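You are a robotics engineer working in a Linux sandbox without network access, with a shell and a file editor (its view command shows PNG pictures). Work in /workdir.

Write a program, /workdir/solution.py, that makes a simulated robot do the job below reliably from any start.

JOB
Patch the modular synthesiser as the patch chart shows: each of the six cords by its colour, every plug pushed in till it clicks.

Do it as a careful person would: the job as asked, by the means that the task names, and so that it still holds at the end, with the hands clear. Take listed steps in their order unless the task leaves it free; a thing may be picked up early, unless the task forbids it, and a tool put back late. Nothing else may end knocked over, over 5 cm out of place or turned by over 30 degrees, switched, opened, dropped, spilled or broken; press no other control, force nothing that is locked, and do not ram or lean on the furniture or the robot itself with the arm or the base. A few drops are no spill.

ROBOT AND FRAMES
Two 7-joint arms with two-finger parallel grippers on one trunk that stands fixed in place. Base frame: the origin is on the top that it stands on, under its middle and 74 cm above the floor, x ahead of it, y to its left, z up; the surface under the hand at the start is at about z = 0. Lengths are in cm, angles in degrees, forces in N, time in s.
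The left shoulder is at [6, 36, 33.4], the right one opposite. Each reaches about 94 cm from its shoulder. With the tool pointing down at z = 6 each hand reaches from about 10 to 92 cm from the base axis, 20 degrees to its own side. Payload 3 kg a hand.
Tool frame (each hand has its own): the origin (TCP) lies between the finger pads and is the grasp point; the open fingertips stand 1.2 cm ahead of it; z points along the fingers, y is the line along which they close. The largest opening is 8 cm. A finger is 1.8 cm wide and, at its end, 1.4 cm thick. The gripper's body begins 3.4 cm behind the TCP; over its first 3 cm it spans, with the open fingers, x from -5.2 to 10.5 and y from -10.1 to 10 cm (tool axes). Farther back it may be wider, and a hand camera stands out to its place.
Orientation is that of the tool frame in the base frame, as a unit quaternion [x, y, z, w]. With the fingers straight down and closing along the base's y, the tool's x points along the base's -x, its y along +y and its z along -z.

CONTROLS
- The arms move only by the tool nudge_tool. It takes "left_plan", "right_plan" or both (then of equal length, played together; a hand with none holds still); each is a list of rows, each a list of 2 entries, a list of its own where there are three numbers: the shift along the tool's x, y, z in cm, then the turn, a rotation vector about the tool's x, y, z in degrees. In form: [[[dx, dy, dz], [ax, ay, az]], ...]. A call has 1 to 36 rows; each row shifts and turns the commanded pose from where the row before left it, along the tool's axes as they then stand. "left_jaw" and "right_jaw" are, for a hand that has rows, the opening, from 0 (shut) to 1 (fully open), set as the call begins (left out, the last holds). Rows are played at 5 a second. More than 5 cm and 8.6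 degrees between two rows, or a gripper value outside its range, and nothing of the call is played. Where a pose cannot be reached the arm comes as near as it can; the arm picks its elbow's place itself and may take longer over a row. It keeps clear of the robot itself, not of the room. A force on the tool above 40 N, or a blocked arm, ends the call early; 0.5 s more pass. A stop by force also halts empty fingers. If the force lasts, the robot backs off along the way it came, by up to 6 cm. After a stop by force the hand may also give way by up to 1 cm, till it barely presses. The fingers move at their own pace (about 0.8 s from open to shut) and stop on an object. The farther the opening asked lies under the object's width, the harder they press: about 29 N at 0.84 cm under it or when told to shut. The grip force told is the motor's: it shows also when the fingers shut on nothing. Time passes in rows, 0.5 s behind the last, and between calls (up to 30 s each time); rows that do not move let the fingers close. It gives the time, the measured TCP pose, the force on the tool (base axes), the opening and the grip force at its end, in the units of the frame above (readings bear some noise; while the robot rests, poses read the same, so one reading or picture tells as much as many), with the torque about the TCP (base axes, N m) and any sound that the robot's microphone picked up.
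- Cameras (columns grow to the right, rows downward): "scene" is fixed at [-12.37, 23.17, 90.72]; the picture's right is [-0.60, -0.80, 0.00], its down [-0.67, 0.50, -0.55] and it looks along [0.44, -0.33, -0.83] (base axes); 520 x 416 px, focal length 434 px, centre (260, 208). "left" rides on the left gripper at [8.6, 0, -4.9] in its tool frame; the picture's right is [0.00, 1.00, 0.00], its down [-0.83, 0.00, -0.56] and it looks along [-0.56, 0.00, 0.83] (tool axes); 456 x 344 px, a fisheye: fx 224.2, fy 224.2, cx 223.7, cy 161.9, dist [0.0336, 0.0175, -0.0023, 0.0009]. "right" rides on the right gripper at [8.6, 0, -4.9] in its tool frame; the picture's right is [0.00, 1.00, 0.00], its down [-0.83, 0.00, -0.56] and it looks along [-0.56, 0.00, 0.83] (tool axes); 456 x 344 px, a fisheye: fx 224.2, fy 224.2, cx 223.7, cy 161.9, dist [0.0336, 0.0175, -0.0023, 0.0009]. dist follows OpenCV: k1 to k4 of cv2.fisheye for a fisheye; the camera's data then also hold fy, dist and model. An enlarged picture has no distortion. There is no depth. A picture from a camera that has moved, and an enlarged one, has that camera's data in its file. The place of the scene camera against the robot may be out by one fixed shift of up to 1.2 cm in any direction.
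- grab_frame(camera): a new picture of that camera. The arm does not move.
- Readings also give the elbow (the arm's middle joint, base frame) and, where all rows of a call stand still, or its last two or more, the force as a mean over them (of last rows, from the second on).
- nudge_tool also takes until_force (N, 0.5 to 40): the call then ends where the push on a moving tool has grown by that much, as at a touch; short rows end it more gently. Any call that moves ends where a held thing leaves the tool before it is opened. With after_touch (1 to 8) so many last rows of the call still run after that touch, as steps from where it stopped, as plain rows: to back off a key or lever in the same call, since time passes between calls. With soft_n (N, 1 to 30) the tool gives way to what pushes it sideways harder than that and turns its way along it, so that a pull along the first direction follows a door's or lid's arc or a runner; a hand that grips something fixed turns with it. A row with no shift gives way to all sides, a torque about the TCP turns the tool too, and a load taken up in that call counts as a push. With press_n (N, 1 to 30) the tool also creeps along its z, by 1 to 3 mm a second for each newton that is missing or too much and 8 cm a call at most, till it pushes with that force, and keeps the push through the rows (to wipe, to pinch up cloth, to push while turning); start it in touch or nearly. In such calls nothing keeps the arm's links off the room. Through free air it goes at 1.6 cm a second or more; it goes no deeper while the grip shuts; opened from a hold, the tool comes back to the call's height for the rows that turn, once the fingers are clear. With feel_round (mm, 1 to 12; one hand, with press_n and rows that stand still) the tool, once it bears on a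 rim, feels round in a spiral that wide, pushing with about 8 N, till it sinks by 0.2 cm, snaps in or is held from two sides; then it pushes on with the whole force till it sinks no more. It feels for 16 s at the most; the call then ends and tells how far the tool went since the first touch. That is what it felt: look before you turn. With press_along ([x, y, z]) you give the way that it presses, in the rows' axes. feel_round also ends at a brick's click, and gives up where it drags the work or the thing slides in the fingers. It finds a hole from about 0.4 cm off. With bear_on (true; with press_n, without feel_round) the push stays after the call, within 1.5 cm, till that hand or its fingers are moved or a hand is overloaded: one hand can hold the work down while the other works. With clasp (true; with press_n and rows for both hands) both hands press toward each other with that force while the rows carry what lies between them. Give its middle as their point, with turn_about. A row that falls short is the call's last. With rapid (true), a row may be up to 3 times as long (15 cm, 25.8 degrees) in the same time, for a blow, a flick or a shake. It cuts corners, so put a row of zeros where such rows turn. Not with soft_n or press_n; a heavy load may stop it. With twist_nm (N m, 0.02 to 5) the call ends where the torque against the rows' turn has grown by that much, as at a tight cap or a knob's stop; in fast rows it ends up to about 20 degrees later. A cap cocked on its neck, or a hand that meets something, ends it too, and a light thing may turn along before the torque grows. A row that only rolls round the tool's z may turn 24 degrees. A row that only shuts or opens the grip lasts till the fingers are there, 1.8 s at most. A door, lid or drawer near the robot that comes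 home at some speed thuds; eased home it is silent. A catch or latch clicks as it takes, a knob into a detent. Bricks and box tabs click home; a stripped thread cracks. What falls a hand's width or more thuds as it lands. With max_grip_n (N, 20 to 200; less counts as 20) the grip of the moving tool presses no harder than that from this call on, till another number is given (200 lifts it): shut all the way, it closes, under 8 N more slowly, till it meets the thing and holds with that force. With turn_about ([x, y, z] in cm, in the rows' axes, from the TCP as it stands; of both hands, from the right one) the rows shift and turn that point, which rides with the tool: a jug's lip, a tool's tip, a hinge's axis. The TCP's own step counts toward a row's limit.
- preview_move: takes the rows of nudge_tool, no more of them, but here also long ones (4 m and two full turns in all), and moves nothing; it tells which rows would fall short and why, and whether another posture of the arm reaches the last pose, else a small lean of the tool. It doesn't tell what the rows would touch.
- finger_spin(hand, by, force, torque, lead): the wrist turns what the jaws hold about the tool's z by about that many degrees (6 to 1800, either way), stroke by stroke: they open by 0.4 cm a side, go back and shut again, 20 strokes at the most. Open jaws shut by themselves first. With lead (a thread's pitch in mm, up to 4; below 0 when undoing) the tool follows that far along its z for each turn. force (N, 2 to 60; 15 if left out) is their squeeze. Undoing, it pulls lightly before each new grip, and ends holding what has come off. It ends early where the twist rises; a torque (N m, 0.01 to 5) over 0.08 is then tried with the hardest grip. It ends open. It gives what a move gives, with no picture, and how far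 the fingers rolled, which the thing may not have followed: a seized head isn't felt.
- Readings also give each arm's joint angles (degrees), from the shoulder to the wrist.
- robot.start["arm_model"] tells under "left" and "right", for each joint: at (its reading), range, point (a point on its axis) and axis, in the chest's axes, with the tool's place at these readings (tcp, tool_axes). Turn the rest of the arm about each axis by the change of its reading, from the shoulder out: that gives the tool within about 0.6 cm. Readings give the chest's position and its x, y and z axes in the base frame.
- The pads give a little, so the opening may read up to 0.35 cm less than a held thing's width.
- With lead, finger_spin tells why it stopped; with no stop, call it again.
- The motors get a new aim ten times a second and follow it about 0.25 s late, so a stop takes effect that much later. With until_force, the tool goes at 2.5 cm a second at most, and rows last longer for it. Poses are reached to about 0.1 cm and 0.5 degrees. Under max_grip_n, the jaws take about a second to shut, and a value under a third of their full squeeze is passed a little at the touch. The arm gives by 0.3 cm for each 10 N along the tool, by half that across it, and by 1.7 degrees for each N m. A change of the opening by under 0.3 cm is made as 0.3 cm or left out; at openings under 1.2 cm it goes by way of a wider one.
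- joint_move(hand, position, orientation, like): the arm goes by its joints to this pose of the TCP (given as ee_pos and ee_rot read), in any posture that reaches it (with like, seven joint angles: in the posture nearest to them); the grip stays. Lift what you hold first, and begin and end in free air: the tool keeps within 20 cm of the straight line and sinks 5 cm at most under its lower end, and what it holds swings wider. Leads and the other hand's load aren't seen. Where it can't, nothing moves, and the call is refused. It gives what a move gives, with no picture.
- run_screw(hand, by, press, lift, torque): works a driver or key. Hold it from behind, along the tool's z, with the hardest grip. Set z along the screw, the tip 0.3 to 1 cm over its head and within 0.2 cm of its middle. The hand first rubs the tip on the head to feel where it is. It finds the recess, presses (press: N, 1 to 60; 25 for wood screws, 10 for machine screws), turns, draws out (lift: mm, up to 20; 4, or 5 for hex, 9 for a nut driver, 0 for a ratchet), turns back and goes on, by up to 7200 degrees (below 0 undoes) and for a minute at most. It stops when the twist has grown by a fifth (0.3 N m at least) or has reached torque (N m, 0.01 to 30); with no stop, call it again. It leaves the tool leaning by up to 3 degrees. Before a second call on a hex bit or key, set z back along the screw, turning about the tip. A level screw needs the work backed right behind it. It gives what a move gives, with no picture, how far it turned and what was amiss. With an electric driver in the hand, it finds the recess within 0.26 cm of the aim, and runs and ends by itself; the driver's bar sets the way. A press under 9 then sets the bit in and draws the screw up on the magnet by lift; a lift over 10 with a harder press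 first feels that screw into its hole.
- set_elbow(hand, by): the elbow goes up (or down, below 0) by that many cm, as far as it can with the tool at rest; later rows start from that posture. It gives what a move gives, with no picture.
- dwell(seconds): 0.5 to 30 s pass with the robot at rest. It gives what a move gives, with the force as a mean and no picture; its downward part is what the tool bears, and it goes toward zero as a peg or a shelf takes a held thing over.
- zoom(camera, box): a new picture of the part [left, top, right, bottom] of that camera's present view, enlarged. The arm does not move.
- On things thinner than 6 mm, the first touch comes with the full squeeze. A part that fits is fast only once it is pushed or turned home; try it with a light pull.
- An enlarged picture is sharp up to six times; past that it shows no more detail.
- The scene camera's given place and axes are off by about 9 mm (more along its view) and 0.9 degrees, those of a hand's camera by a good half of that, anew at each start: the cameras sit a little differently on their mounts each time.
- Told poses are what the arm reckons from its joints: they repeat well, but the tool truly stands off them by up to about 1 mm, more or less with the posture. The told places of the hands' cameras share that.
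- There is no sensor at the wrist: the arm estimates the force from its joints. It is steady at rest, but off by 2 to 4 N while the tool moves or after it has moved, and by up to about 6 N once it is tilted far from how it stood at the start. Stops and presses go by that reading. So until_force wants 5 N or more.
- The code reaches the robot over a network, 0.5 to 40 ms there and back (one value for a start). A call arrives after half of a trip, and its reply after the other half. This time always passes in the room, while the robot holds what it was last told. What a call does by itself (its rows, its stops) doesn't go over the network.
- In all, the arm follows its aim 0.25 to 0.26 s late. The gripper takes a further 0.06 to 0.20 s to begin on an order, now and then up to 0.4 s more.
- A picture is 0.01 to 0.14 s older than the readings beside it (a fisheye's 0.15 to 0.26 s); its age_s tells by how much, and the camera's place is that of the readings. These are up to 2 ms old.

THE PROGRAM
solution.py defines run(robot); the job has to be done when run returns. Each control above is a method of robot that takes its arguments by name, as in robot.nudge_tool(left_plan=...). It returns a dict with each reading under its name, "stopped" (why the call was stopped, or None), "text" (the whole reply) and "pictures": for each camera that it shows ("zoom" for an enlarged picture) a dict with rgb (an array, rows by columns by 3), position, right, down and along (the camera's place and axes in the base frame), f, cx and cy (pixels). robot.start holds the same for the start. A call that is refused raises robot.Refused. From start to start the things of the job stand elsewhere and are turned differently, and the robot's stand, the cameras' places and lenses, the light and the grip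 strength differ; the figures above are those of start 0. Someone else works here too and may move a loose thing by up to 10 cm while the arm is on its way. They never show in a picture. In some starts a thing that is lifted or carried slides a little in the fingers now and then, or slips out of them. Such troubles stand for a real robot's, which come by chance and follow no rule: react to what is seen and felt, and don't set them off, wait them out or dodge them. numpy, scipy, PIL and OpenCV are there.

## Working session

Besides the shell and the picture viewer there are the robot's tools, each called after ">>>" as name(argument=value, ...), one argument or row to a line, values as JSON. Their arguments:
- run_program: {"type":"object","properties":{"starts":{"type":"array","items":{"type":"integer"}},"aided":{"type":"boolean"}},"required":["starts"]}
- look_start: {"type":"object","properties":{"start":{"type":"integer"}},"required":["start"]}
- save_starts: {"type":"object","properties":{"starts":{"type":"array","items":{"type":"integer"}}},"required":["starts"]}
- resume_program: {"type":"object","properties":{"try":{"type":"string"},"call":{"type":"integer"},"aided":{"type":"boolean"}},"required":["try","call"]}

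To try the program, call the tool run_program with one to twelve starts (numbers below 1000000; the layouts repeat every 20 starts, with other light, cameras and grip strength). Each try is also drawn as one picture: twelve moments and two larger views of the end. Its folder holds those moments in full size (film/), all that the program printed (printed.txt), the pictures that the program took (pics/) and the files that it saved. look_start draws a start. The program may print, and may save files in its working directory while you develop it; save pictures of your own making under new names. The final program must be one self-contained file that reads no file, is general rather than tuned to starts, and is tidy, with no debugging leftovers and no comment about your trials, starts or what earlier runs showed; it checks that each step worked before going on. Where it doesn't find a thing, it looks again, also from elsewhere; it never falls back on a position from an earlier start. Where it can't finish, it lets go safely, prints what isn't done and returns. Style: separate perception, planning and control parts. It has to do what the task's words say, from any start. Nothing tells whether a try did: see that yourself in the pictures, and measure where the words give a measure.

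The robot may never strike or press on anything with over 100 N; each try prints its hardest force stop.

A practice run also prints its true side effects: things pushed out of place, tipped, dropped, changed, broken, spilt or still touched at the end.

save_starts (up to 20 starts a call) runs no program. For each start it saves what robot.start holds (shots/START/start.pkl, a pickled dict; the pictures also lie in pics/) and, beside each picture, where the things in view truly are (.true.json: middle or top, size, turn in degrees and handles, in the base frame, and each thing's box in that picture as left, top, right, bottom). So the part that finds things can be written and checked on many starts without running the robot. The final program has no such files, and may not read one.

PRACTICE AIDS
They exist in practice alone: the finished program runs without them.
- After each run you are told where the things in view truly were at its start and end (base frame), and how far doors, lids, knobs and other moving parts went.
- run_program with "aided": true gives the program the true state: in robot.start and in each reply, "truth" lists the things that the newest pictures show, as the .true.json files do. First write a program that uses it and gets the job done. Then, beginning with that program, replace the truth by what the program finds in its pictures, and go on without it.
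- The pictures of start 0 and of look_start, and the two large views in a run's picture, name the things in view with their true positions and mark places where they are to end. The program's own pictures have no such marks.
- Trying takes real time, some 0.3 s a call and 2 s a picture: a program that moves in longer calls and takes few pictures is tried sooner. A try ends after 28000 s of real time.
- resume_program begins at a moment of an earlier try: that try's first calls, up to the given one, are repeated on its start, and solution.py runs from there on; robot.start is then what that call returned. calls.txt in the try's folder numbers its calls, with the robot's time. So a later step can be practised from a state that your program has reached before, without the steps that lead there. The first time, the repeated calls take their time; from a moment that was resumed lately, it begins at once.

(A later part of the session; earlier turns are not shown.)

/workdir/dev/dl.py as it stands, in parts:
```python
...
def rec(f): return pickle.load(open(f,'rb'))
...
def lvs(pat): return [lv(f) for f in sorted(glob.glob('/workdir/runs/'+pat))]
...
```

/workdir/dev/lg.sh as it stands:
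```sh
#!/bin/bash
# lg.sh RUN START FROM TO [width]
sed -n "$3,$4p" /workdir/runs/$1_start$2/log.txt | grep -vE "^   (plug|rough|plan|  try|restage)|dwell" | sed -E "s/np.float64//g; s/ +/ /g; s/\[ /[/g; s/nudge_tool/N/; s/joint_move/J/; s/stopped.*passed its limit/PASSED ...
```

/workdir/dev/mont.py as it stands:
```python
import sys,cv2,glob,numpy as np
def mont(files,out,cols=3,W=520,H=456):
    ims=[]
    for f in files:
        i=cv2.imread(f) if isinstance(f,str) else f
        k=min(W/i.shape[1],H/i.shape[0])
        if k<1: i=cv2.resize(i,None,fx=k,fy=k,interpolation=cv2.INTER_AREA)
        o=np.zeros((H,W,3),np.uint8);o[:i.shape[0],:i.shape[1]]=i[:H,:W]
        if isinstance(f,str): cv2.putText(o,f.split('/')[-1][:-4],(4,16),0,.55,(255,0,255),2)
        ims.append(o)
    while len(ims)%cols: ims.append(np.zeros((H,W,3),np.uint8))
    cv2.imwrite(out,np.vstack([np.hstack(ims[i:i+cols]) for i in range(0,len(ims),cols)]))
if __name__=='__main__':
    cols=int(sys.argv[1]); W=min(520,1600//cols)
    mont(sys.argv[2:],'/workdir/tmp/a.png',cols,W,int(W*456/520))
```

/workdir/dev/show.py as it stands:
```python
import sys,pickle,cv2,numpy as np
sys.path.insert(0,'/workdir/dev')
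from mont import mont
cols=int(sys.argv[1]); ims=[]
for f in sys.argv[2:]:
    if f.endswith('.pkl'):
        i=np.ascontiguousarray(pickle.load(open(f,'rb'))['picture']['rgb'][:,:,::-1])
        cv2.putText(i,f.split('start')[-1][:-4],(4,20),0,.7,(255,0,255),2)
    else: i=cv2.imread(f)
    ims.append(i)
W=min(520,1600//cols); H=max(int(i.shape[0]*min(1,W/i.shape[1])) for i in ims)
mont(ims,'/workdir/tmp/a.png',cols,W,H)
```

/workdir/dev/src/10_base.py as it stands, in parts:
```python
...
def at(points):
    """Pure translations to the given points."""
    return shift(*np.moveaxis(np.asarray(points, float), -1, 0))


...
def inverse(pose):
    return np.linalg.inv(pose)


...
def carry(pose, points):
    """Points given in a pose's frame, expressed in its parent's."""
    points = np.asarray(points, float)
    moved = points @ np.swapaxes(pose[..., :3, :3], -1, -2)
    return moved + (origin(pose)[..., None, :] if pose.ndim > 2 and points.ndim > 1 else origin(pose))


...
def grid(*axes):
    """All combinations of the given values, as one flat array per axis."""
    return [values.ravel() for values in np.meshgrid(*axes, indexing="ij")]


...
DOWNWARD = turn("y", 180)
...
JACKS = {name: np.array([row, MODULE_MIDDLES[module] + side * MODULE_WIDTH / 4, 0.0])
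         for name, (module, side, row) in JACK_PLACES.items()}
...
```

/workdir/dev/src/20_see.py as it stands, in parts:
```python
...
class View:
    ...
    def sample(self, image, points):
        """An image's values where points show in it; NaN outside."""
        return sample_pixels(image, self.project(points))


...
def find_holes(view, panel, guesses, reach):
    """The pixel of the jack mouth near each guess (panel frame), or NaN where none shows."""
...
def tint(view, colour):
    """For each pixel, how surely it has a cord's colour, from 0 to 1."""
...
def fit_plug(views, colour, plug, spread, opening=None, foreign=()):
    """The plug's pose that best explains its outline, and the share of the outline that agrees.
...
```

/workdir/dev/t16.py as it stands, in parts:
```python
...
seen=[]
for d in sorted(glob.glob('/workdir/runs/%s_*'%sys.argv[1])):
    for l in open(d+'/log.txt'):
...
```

```bash
cd /workdir; for x in "54 v195" "54 v241" "46 v170"; do set -- $x; n=$(grep -n "shot $2" runs/023_start$1/log.txt | cut -d: -f1); dev/lg.sh 023 $1 $((n+5)) $((n+27)) 210 | sed -E "s/'stops so far[^']*'//; s/q \[[^]]*\]//; s/the left tool went since the first touch/went/; s/the right tool went since the first touch/went/" ; echo; done; cd runs; python3 ../dev/show.py 3 023_start54/v19[45]*pkl 023_start54/v241*pkl 023_start46/v1{69,70,80}*pkl
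```

```text
 measured green right change [-0.03 -0.02 0.22] [-0.24 -8.08 0. ] 0.38 ERR [0.16 -0.01 0.22] tilt 6.2
 t=1895.8 N right p [32.33 4.49 9.42] F [0.9 2.9 2.2] w 1.13  []
 t=1898.3 N right p [32.33 4.53 8.16] F [-0.7 -2.7 6.5] w 1.13  []
 peck 0.77 [-0. -0.03] [-0.7 -2.7 6.5]
 t=1900.2 N right p [32.35 4.5 7.87] F [-0.5 0.1 12.4] w 1.13  []
 t=1902.2 N right p [32.32 4.48 7.74] F [0.1 -0.8 19.9] w 1.13  []
 t=1904.1 N right p [32.33 4.47 7.71] F [-1.4 0.1 23.9] w 1.13  []
 t=1920.8 N right p [32.33 4.44 7.8 ] F [0.3 -1.5 9. ] w 1.1  ['went: [0.01, -0.04, 0.11]', ]
 push False [0.3 -1.5 9. ] [32.33 4.44 7.8 ]
 t=1922.7 N right p [32.33 4.43 7.8 ] F [0.5 0.2 6. ] w 1.1  []
 t=1924.0 N right p [32.33 4.41 7.75] F [-0.7 2. 3.3] w 1.91  []
 t=1924.9 N right p [32.29 4.51 9.73] F [0.8 -0.6 0.6] w 1.91  []
 t=1926.2 N right p [32.35 4.5 9.78] F [3.1 -0.9 2.3] w 0.53  []
 t=1928.1 N right p [32.39 4.66 9.76] F [0. 0.6 19.6] w 0.53  []
 t=1930.0 N right p [32.46 4.7 9.7 ] F [-0.5 1.4 24.4] w 0.53  []
 t=1931.9 N right p [32.49 4.71 9.66] F [-0.2 0. 30.5] w 0.53  []
 t=1948.6 N right p [32.37 4.6 9.81] F [1.8 -0.2 10.3] w 0.51  ['went: [-0.1, -0.09, 0.14]', ]
 push False [1.8 -0.2 10.3] [32.37 4.6 9.81]
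 t=1950.5 N right p [32.34 4.54 9.82] F [0.5 3.6 1.7] w 0.51  []
 t=1951.8 N right p [32.33 4.52 9.79] F [0.6 1.6 1.8] w 1.91  []
 RESULT green FILTER SWEEP right False 1951.8
 t=1953.3 N right p [32.3 4.5 7.66] F [0.9 1.5 3. ] w 1.91  []
 t=1954.6 N right p [32.29 4.5 7.67] F [0.3 2. 3. ] w 1.1  []

 measured green right change [-0.02 -0.01 0.25] [0.48 -8.04 0. ] 0.59 ERR [0.16 0.04 0.14] tilt 7.0
 t=2423.3 N right p [32.34 4.59 9.4 ] F [0.5 -0.2 4. ] w 1.1  []
 t=2425.8 N right p [32.32 4.52 8.09] F [1.9 0.2 6.4] w 1.1  []
 peck 0.7 [0.01 0.03] [1.9 0.2 6.4]
 t=2427.7 N right p [32.34 4.57 7.81] F [0.6 0.2 14.1] w 1.1  []
 t=2429.6 N right p [32.36 4.54 7.71] F [0.9 0.3 17.3] w 1.1  []
 t=2431.6 N right p [32.35 4.55 7.67] F [1.2 -0.6 24.3] w 1.1  []
 t=2438.0 N right p [32.26 4.37 7.74] F [2.3 0.4 5. ] w 1.1  stopped in row 7 (right hand): it sank and bears again, or is held from two sides; the commanded pose is now the measured o
 push False [2.3 0.4 5. ] [32.26 4.37 7.74]
 t=2439.9 N right p [32.26 4.37 7.74] F [1.8 0. 5.1] w 1.1  []
 t=2441.9 N right p [32.28 4.36 7.69] F [0.2 1. 2.1] w 1.66  []
 t=2443.1 N right p [32.3 4.46 9.66] F [2.4 1. 1. ] w 1.93  []
 t=2444.6 N right p [32.31 4.47 9.76] F [0.4 1.3 2.2] w 0.53  []
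 t=2446.5 N right p [32.37 4.62 9.65] F [-0.7 0. 20.6] w 0.53  []
 t=2448.4 N right p [32.34 4.61 9.63] F [-2.8 -1.3 26.1] w 0.53  []
 t=2450.3 N right p [32.32 4.59 9.62] F [-2. -0.7 30.4] w 0.53  []
 t=2467.0 N right p [32.41 4.41 9.81] F [2.1 4.2 8.3] w 0.51  ['went: [0.05, -0.17, 0.17]', ]
 push False [2.1 4.2 8.3] [32.41 4.41 9.81]
 t=2468.9 N right p [32.33 4.35 9.82] F [1.6 5.6 2.7] w 0.51  []
 t=2470.2 N right p [32.31 4.32 9.79] F [-0.1 1.9 2. ] w 1.91  []
 RESULT green FILTER SWEEP right False 2470.2
 t=2471.5 N right p [32.35 4.49 7.65] F [0.6 -0.4 3.7] w 1.91  []
 t=2473.0 N right p [32.35 4.48 7.66] F [1.1 -0.5 2.6] w 1.1  []

 measured purple left change [-0.1 -0.02 0.01] [-0.58 -6.53 -0. ] 0.47 
 t=1456.5 N left p [28.63 -24.04 8.87] F [1.4 -0.9 -2.1] w 1.18  []
 t=1458.8 N left p [28.61 -24. 8.15] F [0.6 -0.4 -0.7] w 1.18  stopped in row 9 (left hand): the force on the tool changed by as much as was asked; the commanded pose now lies on the ro
 peck 1.3 [0.03 0.01] [0.6 -0.4 -0.7]
 t=1461.6 N left p [28.57 -23.93 7.44] F [-0.1 -0.2 -0.3] w 1.18  stopped in row 7 (left hand): it sank and bears again, or is held from two sides; the commanded pose is now the measure
 peck 0.59 [-0.01 0.08] [-0.1 -0.2 -0.3]
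 t=1463.5 N left p [28.57 -23.95 7.37] F [-0.4 1.8 14.2] w 1.18  []
 t=1465.5 N left p [28.58 -23.96 7.33] F [0.4 1.9 19.4] w 1.18  []
 t=1467.4 N left p [28.56 -23.94 7.31] F [0.4 1.2 22.7] w 1.18  []
 t=1471.9 N left p [28.53 -24.04 7.36] F [0.4 2.1 1.3] w 1.18  stopped in row 7 (left hand): it sank and bears again, or is held from two sides; the commanded pose is now the measured o
 push False [0.4 2.1 1.3] [28.53 -24.04 7.36]
 t=1473.8 N left p [28.53 -24.04 7.36] F [0.1 3.1 3.9] w 1.18  []
 t=1475.6 N left p [28.52 -24.05 7.41] F [0.3 0.1 0.6] w 1.85  []
 t=1476.7 N left p [28.55 -23.96 9.5 ] F [0.7 -0.8 -1.9] w 1.88  []
 t=1478.3 N left p [28.56 -23.97 9.54] F [1. -0.5 -1.3] w 0.64  []
 t=1480.2 N left p [28.62 -24.06 9.5 ] F [-1.2 2. 20.3] w 0.64  []
 t=1482.1 N left p [28.57 -24.01 9.38] F [-0.4 0.4 24.6] w 0.64  []
 t=1484.1 N left p [28.59 -24.01 9.37] F [0.6 2.5 30.9] w 0.64  []
 t=1500.8 N left p [28.74 -23.83 9.51] F [-5.5 -1.1 7.9] w 0.64  ['went: [0.16, 0.18, 0.17]', ]
 push False [-5.5 -1.1 7.9] [28.74 -23.83 9.51]
 t=1502.7 N left p [28.7 -23.84 9.51] F [-2.6 -0.8 4.7] w 0.64  []
 t=1504.5 N left p [28.67 -23.85 9.52] F [-1.2 0.3 -0.9] w 1.93  []
 RESULT purple AMPLIFIER LEVEL left False 1504.5
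```

View /workdir/tmp/a.png

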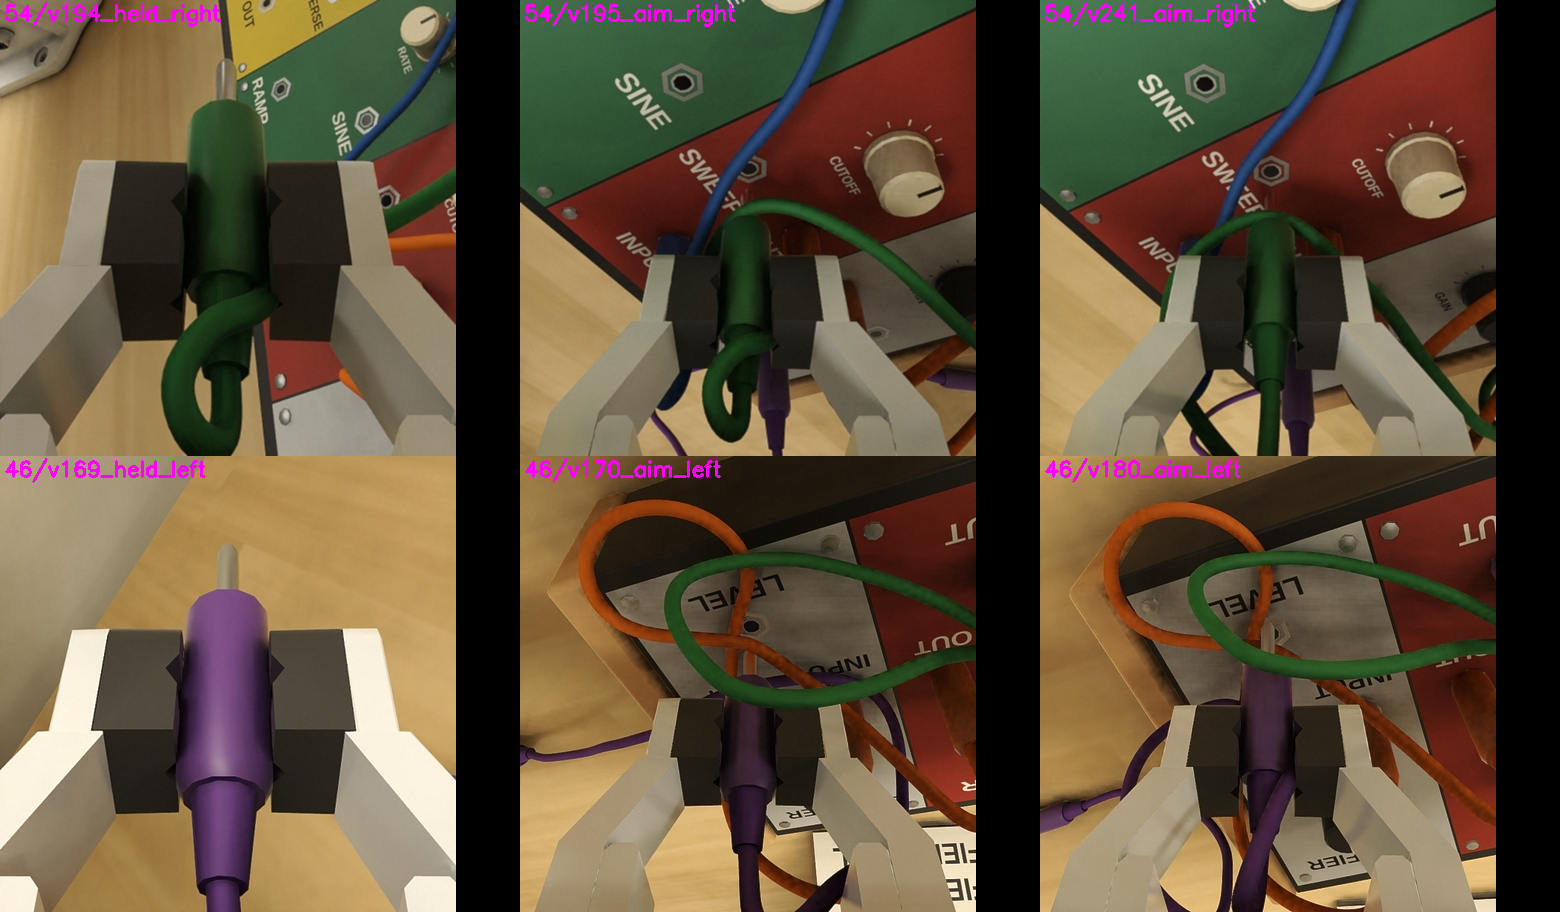

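```bash
cd /workdir
grep -E "^  pick " runs/023*/log.txt | awk '{for(i=1;i<=NF;i++) if($i=="pitch" && ($(i+1)>13 || $(i+1)<-9)) print}' | sed -E 's/ +/ /g' | cut -c14-150; for s in 42 43 44 45 46 50 51 54; do echo -n "$s: "; grep -B2 "heard: snap" runs/023_start$s/log.txt | grep "heard: snap" | sed -E 's/.*F \[[^]]* (-?[0-9.]+) *\] w ([0-9.]+).*/\1@\2/' | tr '\n' ' '; echo; done; grep -h -o "heard: [a-z, ]*" runs/023*/log.txt | sort | uniq -c; cd runs; python3 ../dev/show.py 4 023_start4[26]/v*check*pkl 023_start51/v*check*pkl
```

```text
t42/log.txt: pick blue left [ 29.01 -22.11 0.27] pitch 13.2 rise -0.0 share 0.52 vs planned [ 0.56 0.09 -0.33] ERR [-0.49 -0.19 -0.56] ti
t42/log.txt: pick purple left [ 30.61 -26.72 0.44] pitch -9.4 rise -0.0 share 0.62 vs planned [ 0.36 0.2 -0.16] 
t44/log.txt: pick blue right [26.81 14.9 0.47] pitch -13.6 rise -0.0 share 0.78 vs planned [-0.08 0.09 -0.13] ERR [-0.14 0.08 0.08] tilt 
t46/log.txt: pick orange left [ 30.17 -39.39 0.59] pitch -12.5 rise 0.0 share 0.67 vs planned [-0.12 0.32 -0.01] ERR [-0.17 -0.07 -0.04] 
t50/log.txt: pick purple right [44.83 34.9 0.28] pitch -19.0 rise 0.33 share 0.56 vs planned [-0.02 -0.04 -0.32] 
t51/log.txt: pick blue left [37.08 14.35 1.15] pitch -26.3 rise 0.72 share 0.71 vs planned [0.2 0.04 0.55] ERR [-0.29 -0.04 -0.08] tilt 1
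t51/log.txt: pick blue right [32.25 18.64 0.6 ] pitch -13.0 rise 0.0 share 0.72 vs planned [ 0.11 0.05 -0. ] ERR [-0.17 0.02 -0.13] tilt 
t54/log.txt: pick orange left [27.2 64.96 0.98] pitch -23.8 rise 0.54 share 0.78 vs planned [-0.06 -0.07 0.38] ERR [-0.05 -0.05 -0.02] ti
t54/log.txt: pick orange left [24.4 66.69 0.5 ] pitch -11.6 rise -0.0 share 0.83 vs planned [ 0.27 -0.03 -0.1 ] ERR [-0.18 -0.03 -0.07] t
t54/log.txt: pick orange right [ 36.04 -20.08 0.57] pitch -12.8 rise 0.0 share 0.87 vs planned [-0.14 -0.11 -0.03] ERR [-0.07 0.03 0.02] 
t54/log.txt: pick yellow left [ 29.88 -19.79 1.19] pitch 16.8 rise 0.47 share 0.84 vs planned [-0.05 0.19 0.59] ERR [-0.04 0.08 -0.07] ti
42: 13.6@1.1 16.8@1.12 19.9@1.1 19.4@1.1 22.5@1.09 18.4@1.1 24.2@1.1 18.4@1.1 15.6@1.1 18.4@1.1 19.@1.1 20.9@1.1 20.7@1.1 18.7@1.1 
43: 23.@1.07 17.7@1.09 13.2@1.1 24.6@1.1 18.3@1.1 10.2@1.1 18.4@1.1 14.1@1.1 14.7@1.1 
44: 19.3@1.08 25.3@1.1 17.8@1.1 23.2@1.1 19.2@1.08 17.1@1.1 15.8@1.1 18.7@1.08 18.9@1.12 24.3@1.1 21.9@1.1 23.9@1.1 
45: 20.4@1.12 21.7@1.12 22.8@1.12 1.1@1.12 19.6@1.12 23.7@1.12 22.9@1.09 22.9@1.12 17.4@1.12 23.3@1.12 17.5@1.12 
46: 11.4@1.12 12.5@1.12 4.@1.15 8.8@1.12 -0.1@1.09 18.4@1.12 23.3@1.12 16.6@1.12 18.3@1.2 15.@1.09 29.4@0.64 
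50: 18.3@1.12 20.3@1.12 17.1@1.12 18.4@1.12 19.1@1.12 23.@1.12 1.2@1.12 23.@1.1 0.4@1.1 23.2@1.12 
51: 22.1@1.09 17.4@0.61 12.3@1.09 18.6@1.09 18.6@1.09 26.1@0.54 18.1@1.09 19.@1.09 0.2@1.09 21.1@1.09 17.6@1.09 
54: 13.7@1.1 18.6@1.08 19.3@1.1 21.2@1.1 18.4@1.1 16.7@1.1 15.2@1.1 24.6@1.1 13.4@1.1 14.7@1.1 16.7@1.1 21.@1.1 17.6@1.1 10.3@1.1 20.6@1.13 16.9@1.1 
     15 heard: pop
     94 heard: snap
      3 heard: thud
      1 heard: thud, thud
```

View /workdir/tmp/a.png

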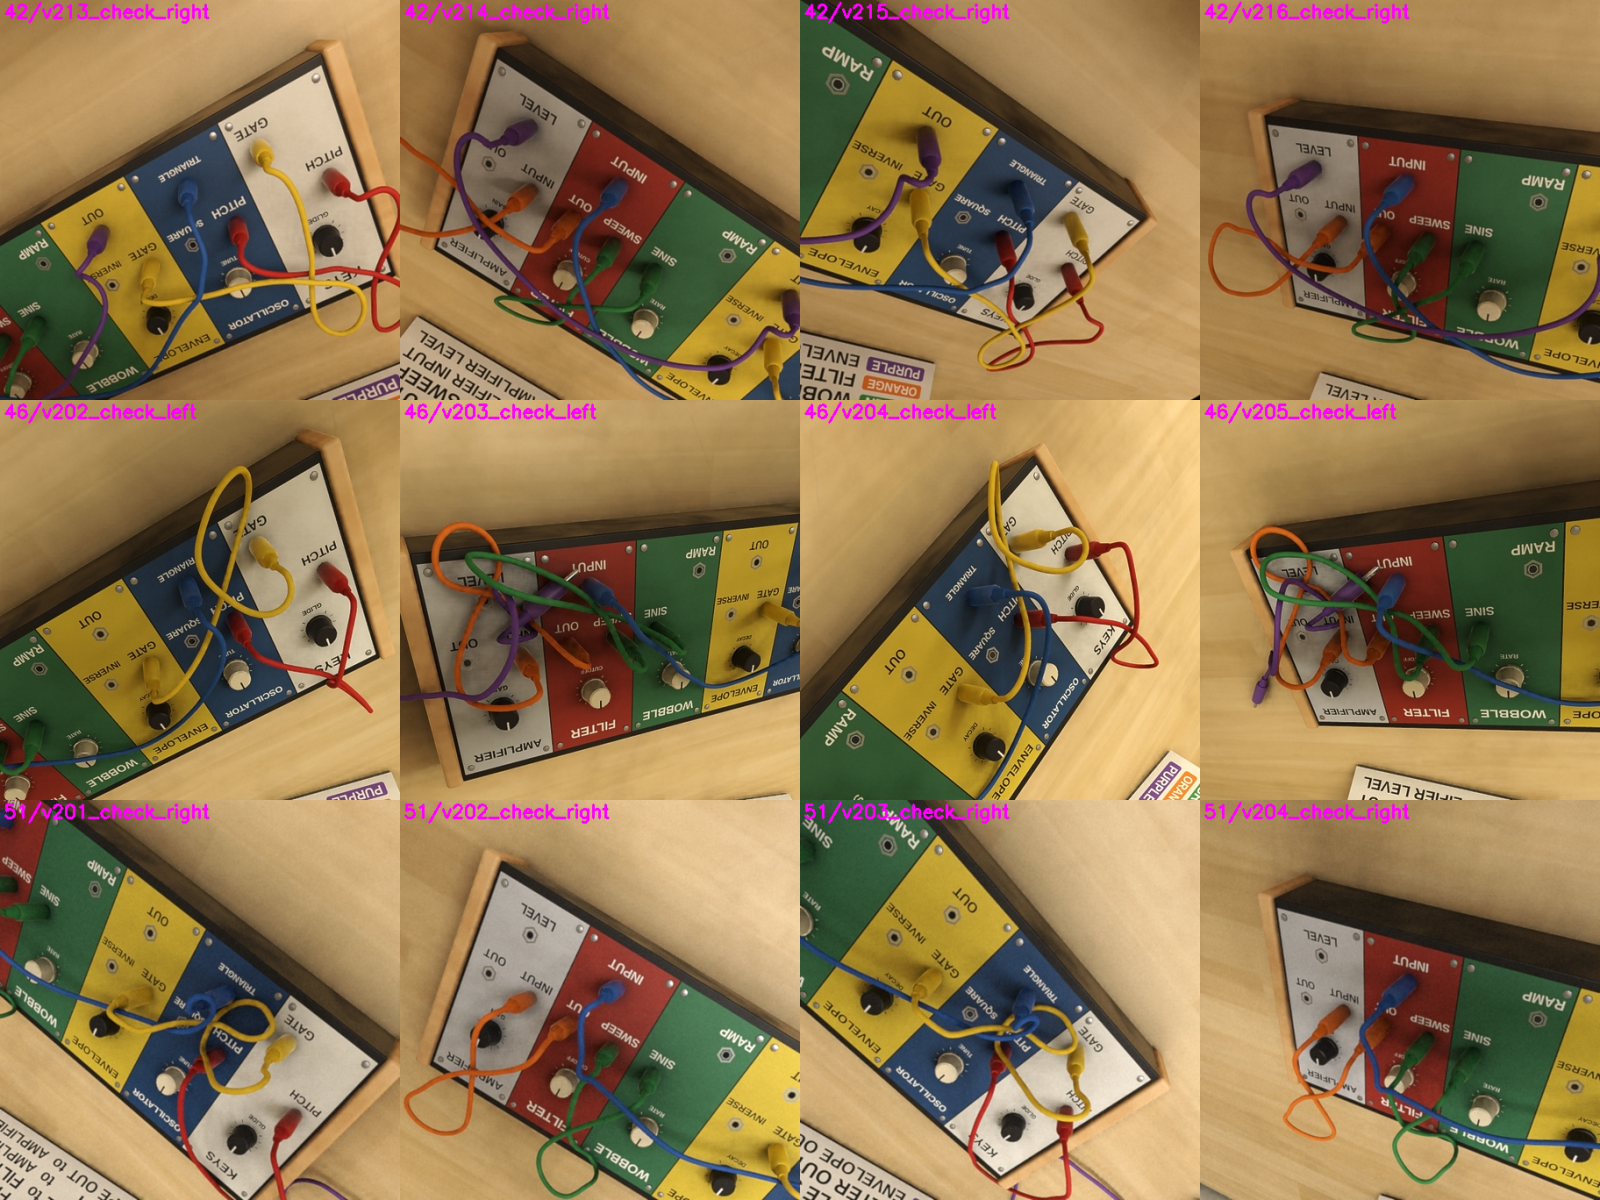

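```bash
cd /workdir; for f in runs/023*/log.txt; do grep -n -B1 "heard: thud" $f | sed -E "s/ +/ /g; s/F \[[^]]*\]//; s/q \[[^]]*\]//; s/'stops.*//" | cut -c1-150 | sed "s/^/${f:14:2} /"; done; cd dev; cat > t17.py <<'E'
from dl import *
sol.log=lambda *a:0
for d in sorted(glob.glob('/workdir/runs/%s_*'%sys.argv[1])):
    vs=lvs(d[14:]+'/v*check*.pkl')[-4:]
    if not vs: continue
    for v in vs: v.cast=v.rec['cast']
    o=[]
    for jack,c in vs[0].rec['note']['seated'].items():
        near=[v for v in vs if abs(carry(inverse(v.rec['note']['panel']),v.rec['target'])[1]-JACKS[jack][1])<11.5]
        cover=[];holes=[]
        for v in near:
            panel=v.rec['note']['panel']
            x,y,z=grid((-.3,.3),(-.3,.3),np.linspace(0.4,3,7))
            cover.append(np.nanmean(v.sample(tint(v,c),carry(panel@at(JACKS[jack]),np.stack([x,y,z],1)))))
            holes.append(int(np.isfinite(find_holes(v,panel,JACKS[jack][None],0.25)[0,0])))
        p,share=fit_plug(near,c,panel@at(JACKS[jack])@DOWNWARD,(0.08,0.08,0.3,1,1))
        o.append(f"{c[:2]} {np.round(cover,1).tolist()} {sum(holes)} z{p[2,3]-5:.2f} s{share:.1f}")
    print(d[-2:],' | '.join(o).replace('0.','.').replace(', ',' '))
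    print('   open:',[sum(int(np.isfinite(find_holes(v,v.rec['note']['panel'],JACKS[j][None],0.25)[0,0])) for v in vs) for j in JACKS if j not in vs[0].rec['note']['seated']])
E
python3 t17.py 023 2>&1 | grep -v Warn
```

```text
43 693- t=763.1 nudge_tool left p [33.29 35.97 62.64]  w 2.52  [
43 694: t=765.8 nudge_tool right p [37.59 -3.68 23.19]  w 2.5  ['heard: thud', 
44 1428- t=1650.0 nudge_tool right p [ 32.41 -65.96 7.36]  w 2.52  ['head pan, tilt: [-14.9, 67.4]']
44 1429: t=1652.0 joint_move right p [ 37.43 -60.85 31.76]  w 2.52  ['head pan, tilt: [-14.9, 67.4]', 'heard: thud']
54 1762- t=2170.9 joint_move left p [ 25.21 -21.67 17.74]  w 2.51  [
54 1763: t=2172.1 joint_move left p [ 21.16 -20.01 8.34]  w 2.51  ['heard: thud', 
54 --
54 2000-UNPLUG purple AMPLIFIER LEVEL left
54 2001: t=2513.4 joint_move right p [ 33.31 -35.99 62.63]  w 2.51  ['heard: thud, thud', 
42 gr [.800000011920929 .8999999761581421] 0 z-.00 s.5 | gr [1.0 1.0] 0 z-.62 s.1 | or [.8999999761581421 1.0] 0 z-.11 s.5 | or [1.0 .699999988079071] 0 z-.13 s.6 | re [1.0 .800000011920929] 0 z.02 s.5 | re [1.0 .8999999761581421] 0 z.45 s.5 | ye [.800000011920929 .8999999761581421] 0 z-.00 s.4 | ye [1.0 1.0] 0 z-.14 s.2 | bl [.8999999761581421 1.0] 0 z.00 s.8 | bl [1.0 1.0] 0 z.67 s.0 | pu [1.0 1.0] 0 z-.10 s.4 | pu [.8999999761581421 .800000011920929] 0 z-.33 s.5
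   open: [2, 4, 4, 2]
43 gr [1.0 1.0] 0 z-.58 s.1 | gr [.800000011920929 .8999999761581421] 0 z-.01 s.4 | or [1.0 .8999999761581421] 0 z.03 s.5 | or [1.0 .8999999761581421] 0 z.05 s.7 | re [1.0 1.0] 0 z-.07 s.5 | re [1.0 1.0] 0 z.09 s.8 | ye [1.0 1.0] 0 z.17 s.5 | ye [1.0 1.0] 0 z-.28 s.0 | pu [1.0 1.0] 0 z.09 s.5
   open: [3, 3, 4, 3, 4, 2, 2]
44 or [.8999999761581421 .8999999761581421] 0 z.03 s.6 | or [1.0 .699999988079071] 0 z.10 s.6 | re [.8999999761581421 .8999999761581421] 0 z-.19 s.5 | re [1.0 1.0] 0 z-.04 s.8 | ye [.8999999761581421 .8999999761581421] 0 z.15 s.4 | ye [1.0 1.0] 0 z-.14 s.0 | gr [.699999988079071 .800000011920929] 0 z.02 s.3 | gr [.699999988079071 1.0] 0 z-.14 s.1 | bl [1.0 1.0] 0 z-.91 s.1 | bl [.800000011920929 .8999999761581421] 0 z.04 s.5
   open: [2, 4, 4, 4, 2, 2]
45 gr [.6000000238418579 .800000011920929] 0 z1.26 s.3 | gr [1.0 1.0] 0 z-.43 s.1 | or [.8999999761581421 .8999999761581421] 0 z.07 s.5 | or [1.0 1.0] 0 z.16 s.6 | re [1.0 .5] 0 z.08 s.4 | re [1.0 1.0] 0 z.01 s.8 | ye [1.0 .8999999761581421] 0 z-.07 s.4 | ye [1.0 1.0] 0 z.16 s.1 | bl [.800000011920929 .6000000238418579] 1 z.58 s.1 | bl [.699999988079071 1.0] 0 z.04 s.6 | pu [.8999999761581421 .8999999761581421] 0 z.10 s.5
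   open: [3, 3, 2, 4, 2]
46 gr [1.0 1.0] 0 z-.90 s.2 | gr [.800000011920929 .699999988079071] 0 z-.08 s.3 | or [1.0 .800000011920929] 0 z-.14 s.5 | or [.8999999761581421 .8999999761581421] 0 z-.23 s.4 | re [1.0 .5] 0 z.19 s.6 | re [1.0 .6000000238418579] 0 z-.12 s.5 | ye [.8999999761581421 .8999999761581421] 0 z-.00 s.4 | ye [1.0 1.0] 0 z.25 s.1 | bl [1.0 1.0] 0 z-.69 s.1 | bl [.8999999761581421 1.0] 0 z-.07 s.7 | pu [.0 .10000000149011612] 0 z.70 s.2
   open: [2, 4, 3, 4, 2]
50 or [1.0 1.0] 0 z.26 s.5 | re [1.0 .6000000238418579] 0 z.15 s.6 | re [1.0 .8999999761581421] 0 z.04 s.5 | ye [.8999999761581421 .8999999761581421] 0 z-.24 s.5 | ye [1.0 1.0] 0 z.22 s.0 | gr [.800000011920929 .800000011920929] 0 z.54 s.4 | gr [1.0 1.0] 0 z-.35 s.1 | or [.800000011920929 .6000000238418579] 0 z.13 s.6 | bl [1.0 1.0] 0 z-.78 s.0 | bl [.8999999761581421 .8999999761581421] 0 z.21 s.9
   open: [2, 3, 2, 4, 2, 2]
51 gr [.800000011920929 .8999999761581421] 0 z.32 s.5 | gr [1.0 1.0] 0 z-.50 s.0 | or [1.0 .8999999761581421] 0 z.01 s.5 | or [1.0 .699999988079071] 0 z-.06 s.7 | ye [.8999999761581421 .8999999761581421] 0 z-.38 s.4 | ye [1.0 1.0] 0 z-.03 s.1 | bl [1.0 1.0] 0 z-.64 s.2 | bl [.8999999761581421 .8999999761581421] 0 z.02 s.8 | re [1.0 .5] 0 z-.21 s.5 | re [.6000000238418579 .6000000238418579] 0 z.04 s.6
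   open: [1, 4, 3, 4, 2, 2]
54 or [1.0 .8999999761581421] 0 z.12 s.6 | or [.8999999761581421 .8999999761581421] 0 z.11 s.5 | re [.699999988079071 .800000011920929] 0 z.05 s.3 | re [.8999999761581421 .6000000238418579] 0 z.28 s.5 | ye [.800000011920929 .8999999761581421] 0 z.16 s.4 | ye [1.0 1.0] 0 z-.06 s.1 | bl [.8999999761581421 1.0] 0 z.21 s.8 | bl [1.0 1.0] 0 z-.55 s.0
   open: [2, 4, 4, 3, 3, 0, 2, 2]
```

```bash
cd /workdir; wc -l dev/src/*.py; cat dev/build.sh; cat dev/src/10_base.py
```

```text
   151 dev/src/10_base.py
   439 dev/src/20_see.py
   554 dev/src/30_plan.py
   148 dev/src/40_ctrl.py
   580 dev/src/50_task.py
  1872 total
#!/bin/bash
# build.sh [final] : concatenates dev/src into solution.py
cd /workdir
if [ "$1" = final ]; then cat dev/src/*.py | grep -v '#DBG' | sed -E "s/, tag=('[^']*'|f'[^']*'|tag)//" > solution.py; else cat dev/src/*.py "$@" > solution.py; fi
python3 -m py_compile solution.py && cp solution.py dev/sol.py
"""Patch a modular synthesiser as its chart shows.

A plug lies on its side but has to go in from above, so one hand picks it up and passes it to
the other, which takes it lengthwise, measures how it sits in the fingers and pushes it home.
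Lengths are in cm, angles in degrees; poses are 4x4 matrices and may come in batches.
"""
from collections import namedtuple

import cv2
import numpy as np
from scipy import ndimage, optimize
from scipy.sparse.csgraph import dijkstra
from scipy.spatial import cKDTree
from scipy.spatial.transform import Rotation
import pickle, time, os  #DBG
np.set_printoptions(precision=2, suppress=True, linewidth=200)  #DBG
def log(*a):  #DBG
    with open('log.txt', 'a') as f: print(*a, file=f)  #DBG

# ======================================================================================
# Geometry and the shapes of the things in the job
# ======================================================================================


def shift(x=0.0, y=0.0, z=0.0):
    """Pure translations."""
    offset = np.stack(np.broadcast_arrays(x, y, z), -1)
    result = np.tile(np.eye(4), offset.shape[:-1] + (1, 1))
    result[..., :3, 3] = offset
    return result


def at(points):
    """Pure translations to the given points."""
    return shift(*np.moveaxis(np.asarray(points, float), -1, 0))


def spin(vectors):
    """Pure rotations from rotation vectors."""
    vectors = np.asarray(vectors, float)
    result = np.tile(np.eye(4), vectors.shape[:-1] + (1, 1))
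    matrices = Rotation.from_rotvec(vectors.reshape(-1, 3), degrees=True).as_matrix()
    result[..., :3, :3] = matrices.reshape(vectors.shape + (3,))
    return result


def turn(axis, angles):
    """Pure rotations about the axis 'x', 'y' or 'z'."""
    return spin(np.asarray(angles, float)[..., None] * np.eye(3)["xyz".index(axis)])


def tweak(numbers):
    """The pose made of a shift and a rotation vector."""
    return at(numbers[:3]) @ spin(numbers[3:6])


def inverse(pose):
    return np.linalg.inv(pose)


def origin(pose):
    return pose[..., :3, 3]


def carry(pose, points):
    """Points given in a pose's frame, expressed in its parent's."""
    points = np.asarray(points, float)
    moved = points @ np.swapaxes(pose[..., :3, :3], -1, -2)
    return moved + (origin(pose)[..., None, :] if pose.ndim > 2 and points.ndim > 1 else origin(pose))


def length(vectors):
    return np.linalg.norm(vectors, axis=-1)


def unit(vectors):
    return vectors / np.maximum(length(vectors), 1e-9)[..., None]


def rotation_vector(pose):
    return Rotation.from_matrix(pose[..., :3, :3]).as_rotvec(degrees=True)


def heading(vectors):
    return np.degrees(np.arctan2(vectors[..., 1], vectors[..., 0]))


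def frame(position, z_axis, x_hint):
    """Poses with the given z axis and their x axis as near to the hint as it can be."""
    position, z_axis, x_hint = np.broadcast_arrays(position, unit(np.asarray(z_axis, float)), x_hint)
    y_axis = unit(np.cross(z_axis, x_hint))
    result = at(position)
    result[..., :3, :3] = np.stack([np.cross(y_axis, z_axis), y_axis, z_axis], -1)
    return result


def grid(*axes):
    """All combinations of the given values, as one flat array per axis."""
    return [values.ravel() for values in np.meshgrid(*axes, indexing="ij")]


class Mishap(Exception):
    """A step did not do what it should."""


HANDS = ("left", "right")
OTHER = {"left": "right", "right": "left"}
UP = np.array([0.0, 0.0, 1.0])
DOWNWARD = turn("y", 180)

# Panel frame: on the panel's middle, x towards its back, y towards its first module.
PANEL_HEIGHT = 5.0
CASE_HALF = (8.3, 21.9)
MODULE_WIDTH = 6.8
MODULE_COLOURS = ((222, 220, 205), (55, 85, 130), (208, 188, 62), (62, 125, 80), (155, 50, 42), (185, 185, 183))
MODULE_MIDDLES = MODULE_WIDTH * (2.5 - np.arange(6))
KNOB_ROW, UPPER_ROW, LOWER_ROW = 2.8, -1.2, -5.0
JACK_PLACES = {
    "KEYS PITCH": (0, 1, UPPER_ROW), "KEYS GATE": (0, -1, LOWER_ROW),
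    "OSCILLATOR PITCH": (1, 1, UPPER_ROW), "OSCILLATOR SQUARE": (1, -1, UPPER_ROW),
    "OSCILLATOR TRIANGLE": (1, 0, LOWER_ROW),
    "ENVELOPE GATE": (2, 1, UPPER_ROW), "ENVELOPE INVERSE": (2, -1, UPPER_ROW), "ENVELOPE OUT": (2, 0, LOWER_ROW),
    "WOBBLE SINE": (3, -1, UPPER_ROW), "WOBBLE RAMP": (3, 1, LOWER_ROW),
    "FILTER SWEEP": (4, 1, UPPER_ROW), "FILTER OUT": (4, -1, UPPER_ROW), "FILTER INPUT": (4, 0, LOWER_ROW),
    "AMPLIFIER INPUT": (5, 1, UPPER_ROW), "AMPLIFIER OUT": (5, -1, UPPER_ROW), "AMPLIFIER LEVEL": (5, 0, LOWER_ROW),
}
JACKS = {name: np.array([row, MODULE_MIDDLES[module] + side * MODULE_WIDTH / 4, 0.0])
         for name, (module, side, row) in JACK_PLACES.items()}
JACK_POINTS = np.array(list(JACKS.values()))
HOLE_RADIUS = 0.25

# Chart frame: in the middle of its lower edge, x up the sheet, y to its left, z out of it.
CHART_HALF_WIDTH, CHART_HEIGHT, CHART_SLOPE = 21.3, 30.6, 60.0
CHART_HEADER, CHART_ROWS = 25.8, {UPPER_ROW: 21.85, LOWER_ROW: 17.65}
LEGEND_SIDE, LEGEND_TOP, LEGEND_STEP = 16.75, 11.75, 1.97
CORD_COLOURS = {"red": (205, 45, 35), "yellow": (238, 190, 45), "blue": (45, 90, 165),
                "green": (55, 145, 70), "orange": (235, 115, 35), "purple": (115, 55, 150)}

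# Plug frame: in the middle of the barrel's front face, z towards the pin's tip.
PIN_LENGTH, PIN_RADIUS = 1.4, 0.175
BARREL_LENGTH, BARREL_RADIUS = 2.7, 0.6
SLEEVE_LENGTH, SLEEVE_RADII = 1.1, (0.36, 0.26)
CORD_LENGTH, CORD_RADIUS = 33.0, 0.175
LYING = frame(np.zeros(3), (1, 0, 0), UP)

# Gloss washes a paint out and shade deepens it, so each covers a stretch of chroma; so do wood and all that is grey.
CORD_PAINTS = {"red": ((0.47, 0.41), (0.97, 0.8)), "yellow": ((0.14, 0.8), (0.21, 1.4)),
               "blue": ((-0.075, -0.16), (-0.35, -0.58)), "green": ((-0.16, 0.25), (-0.5, 0.26)),
               "orange": ((0.38, 0.64), (0.58, 1.3)), "purple": ((0.24, -0.01), (0.33, -0.35))}
BACKGROUND = ((0.01, 0.04), (0.25, 0.7))
WOOD = (200, 165, 110)
```

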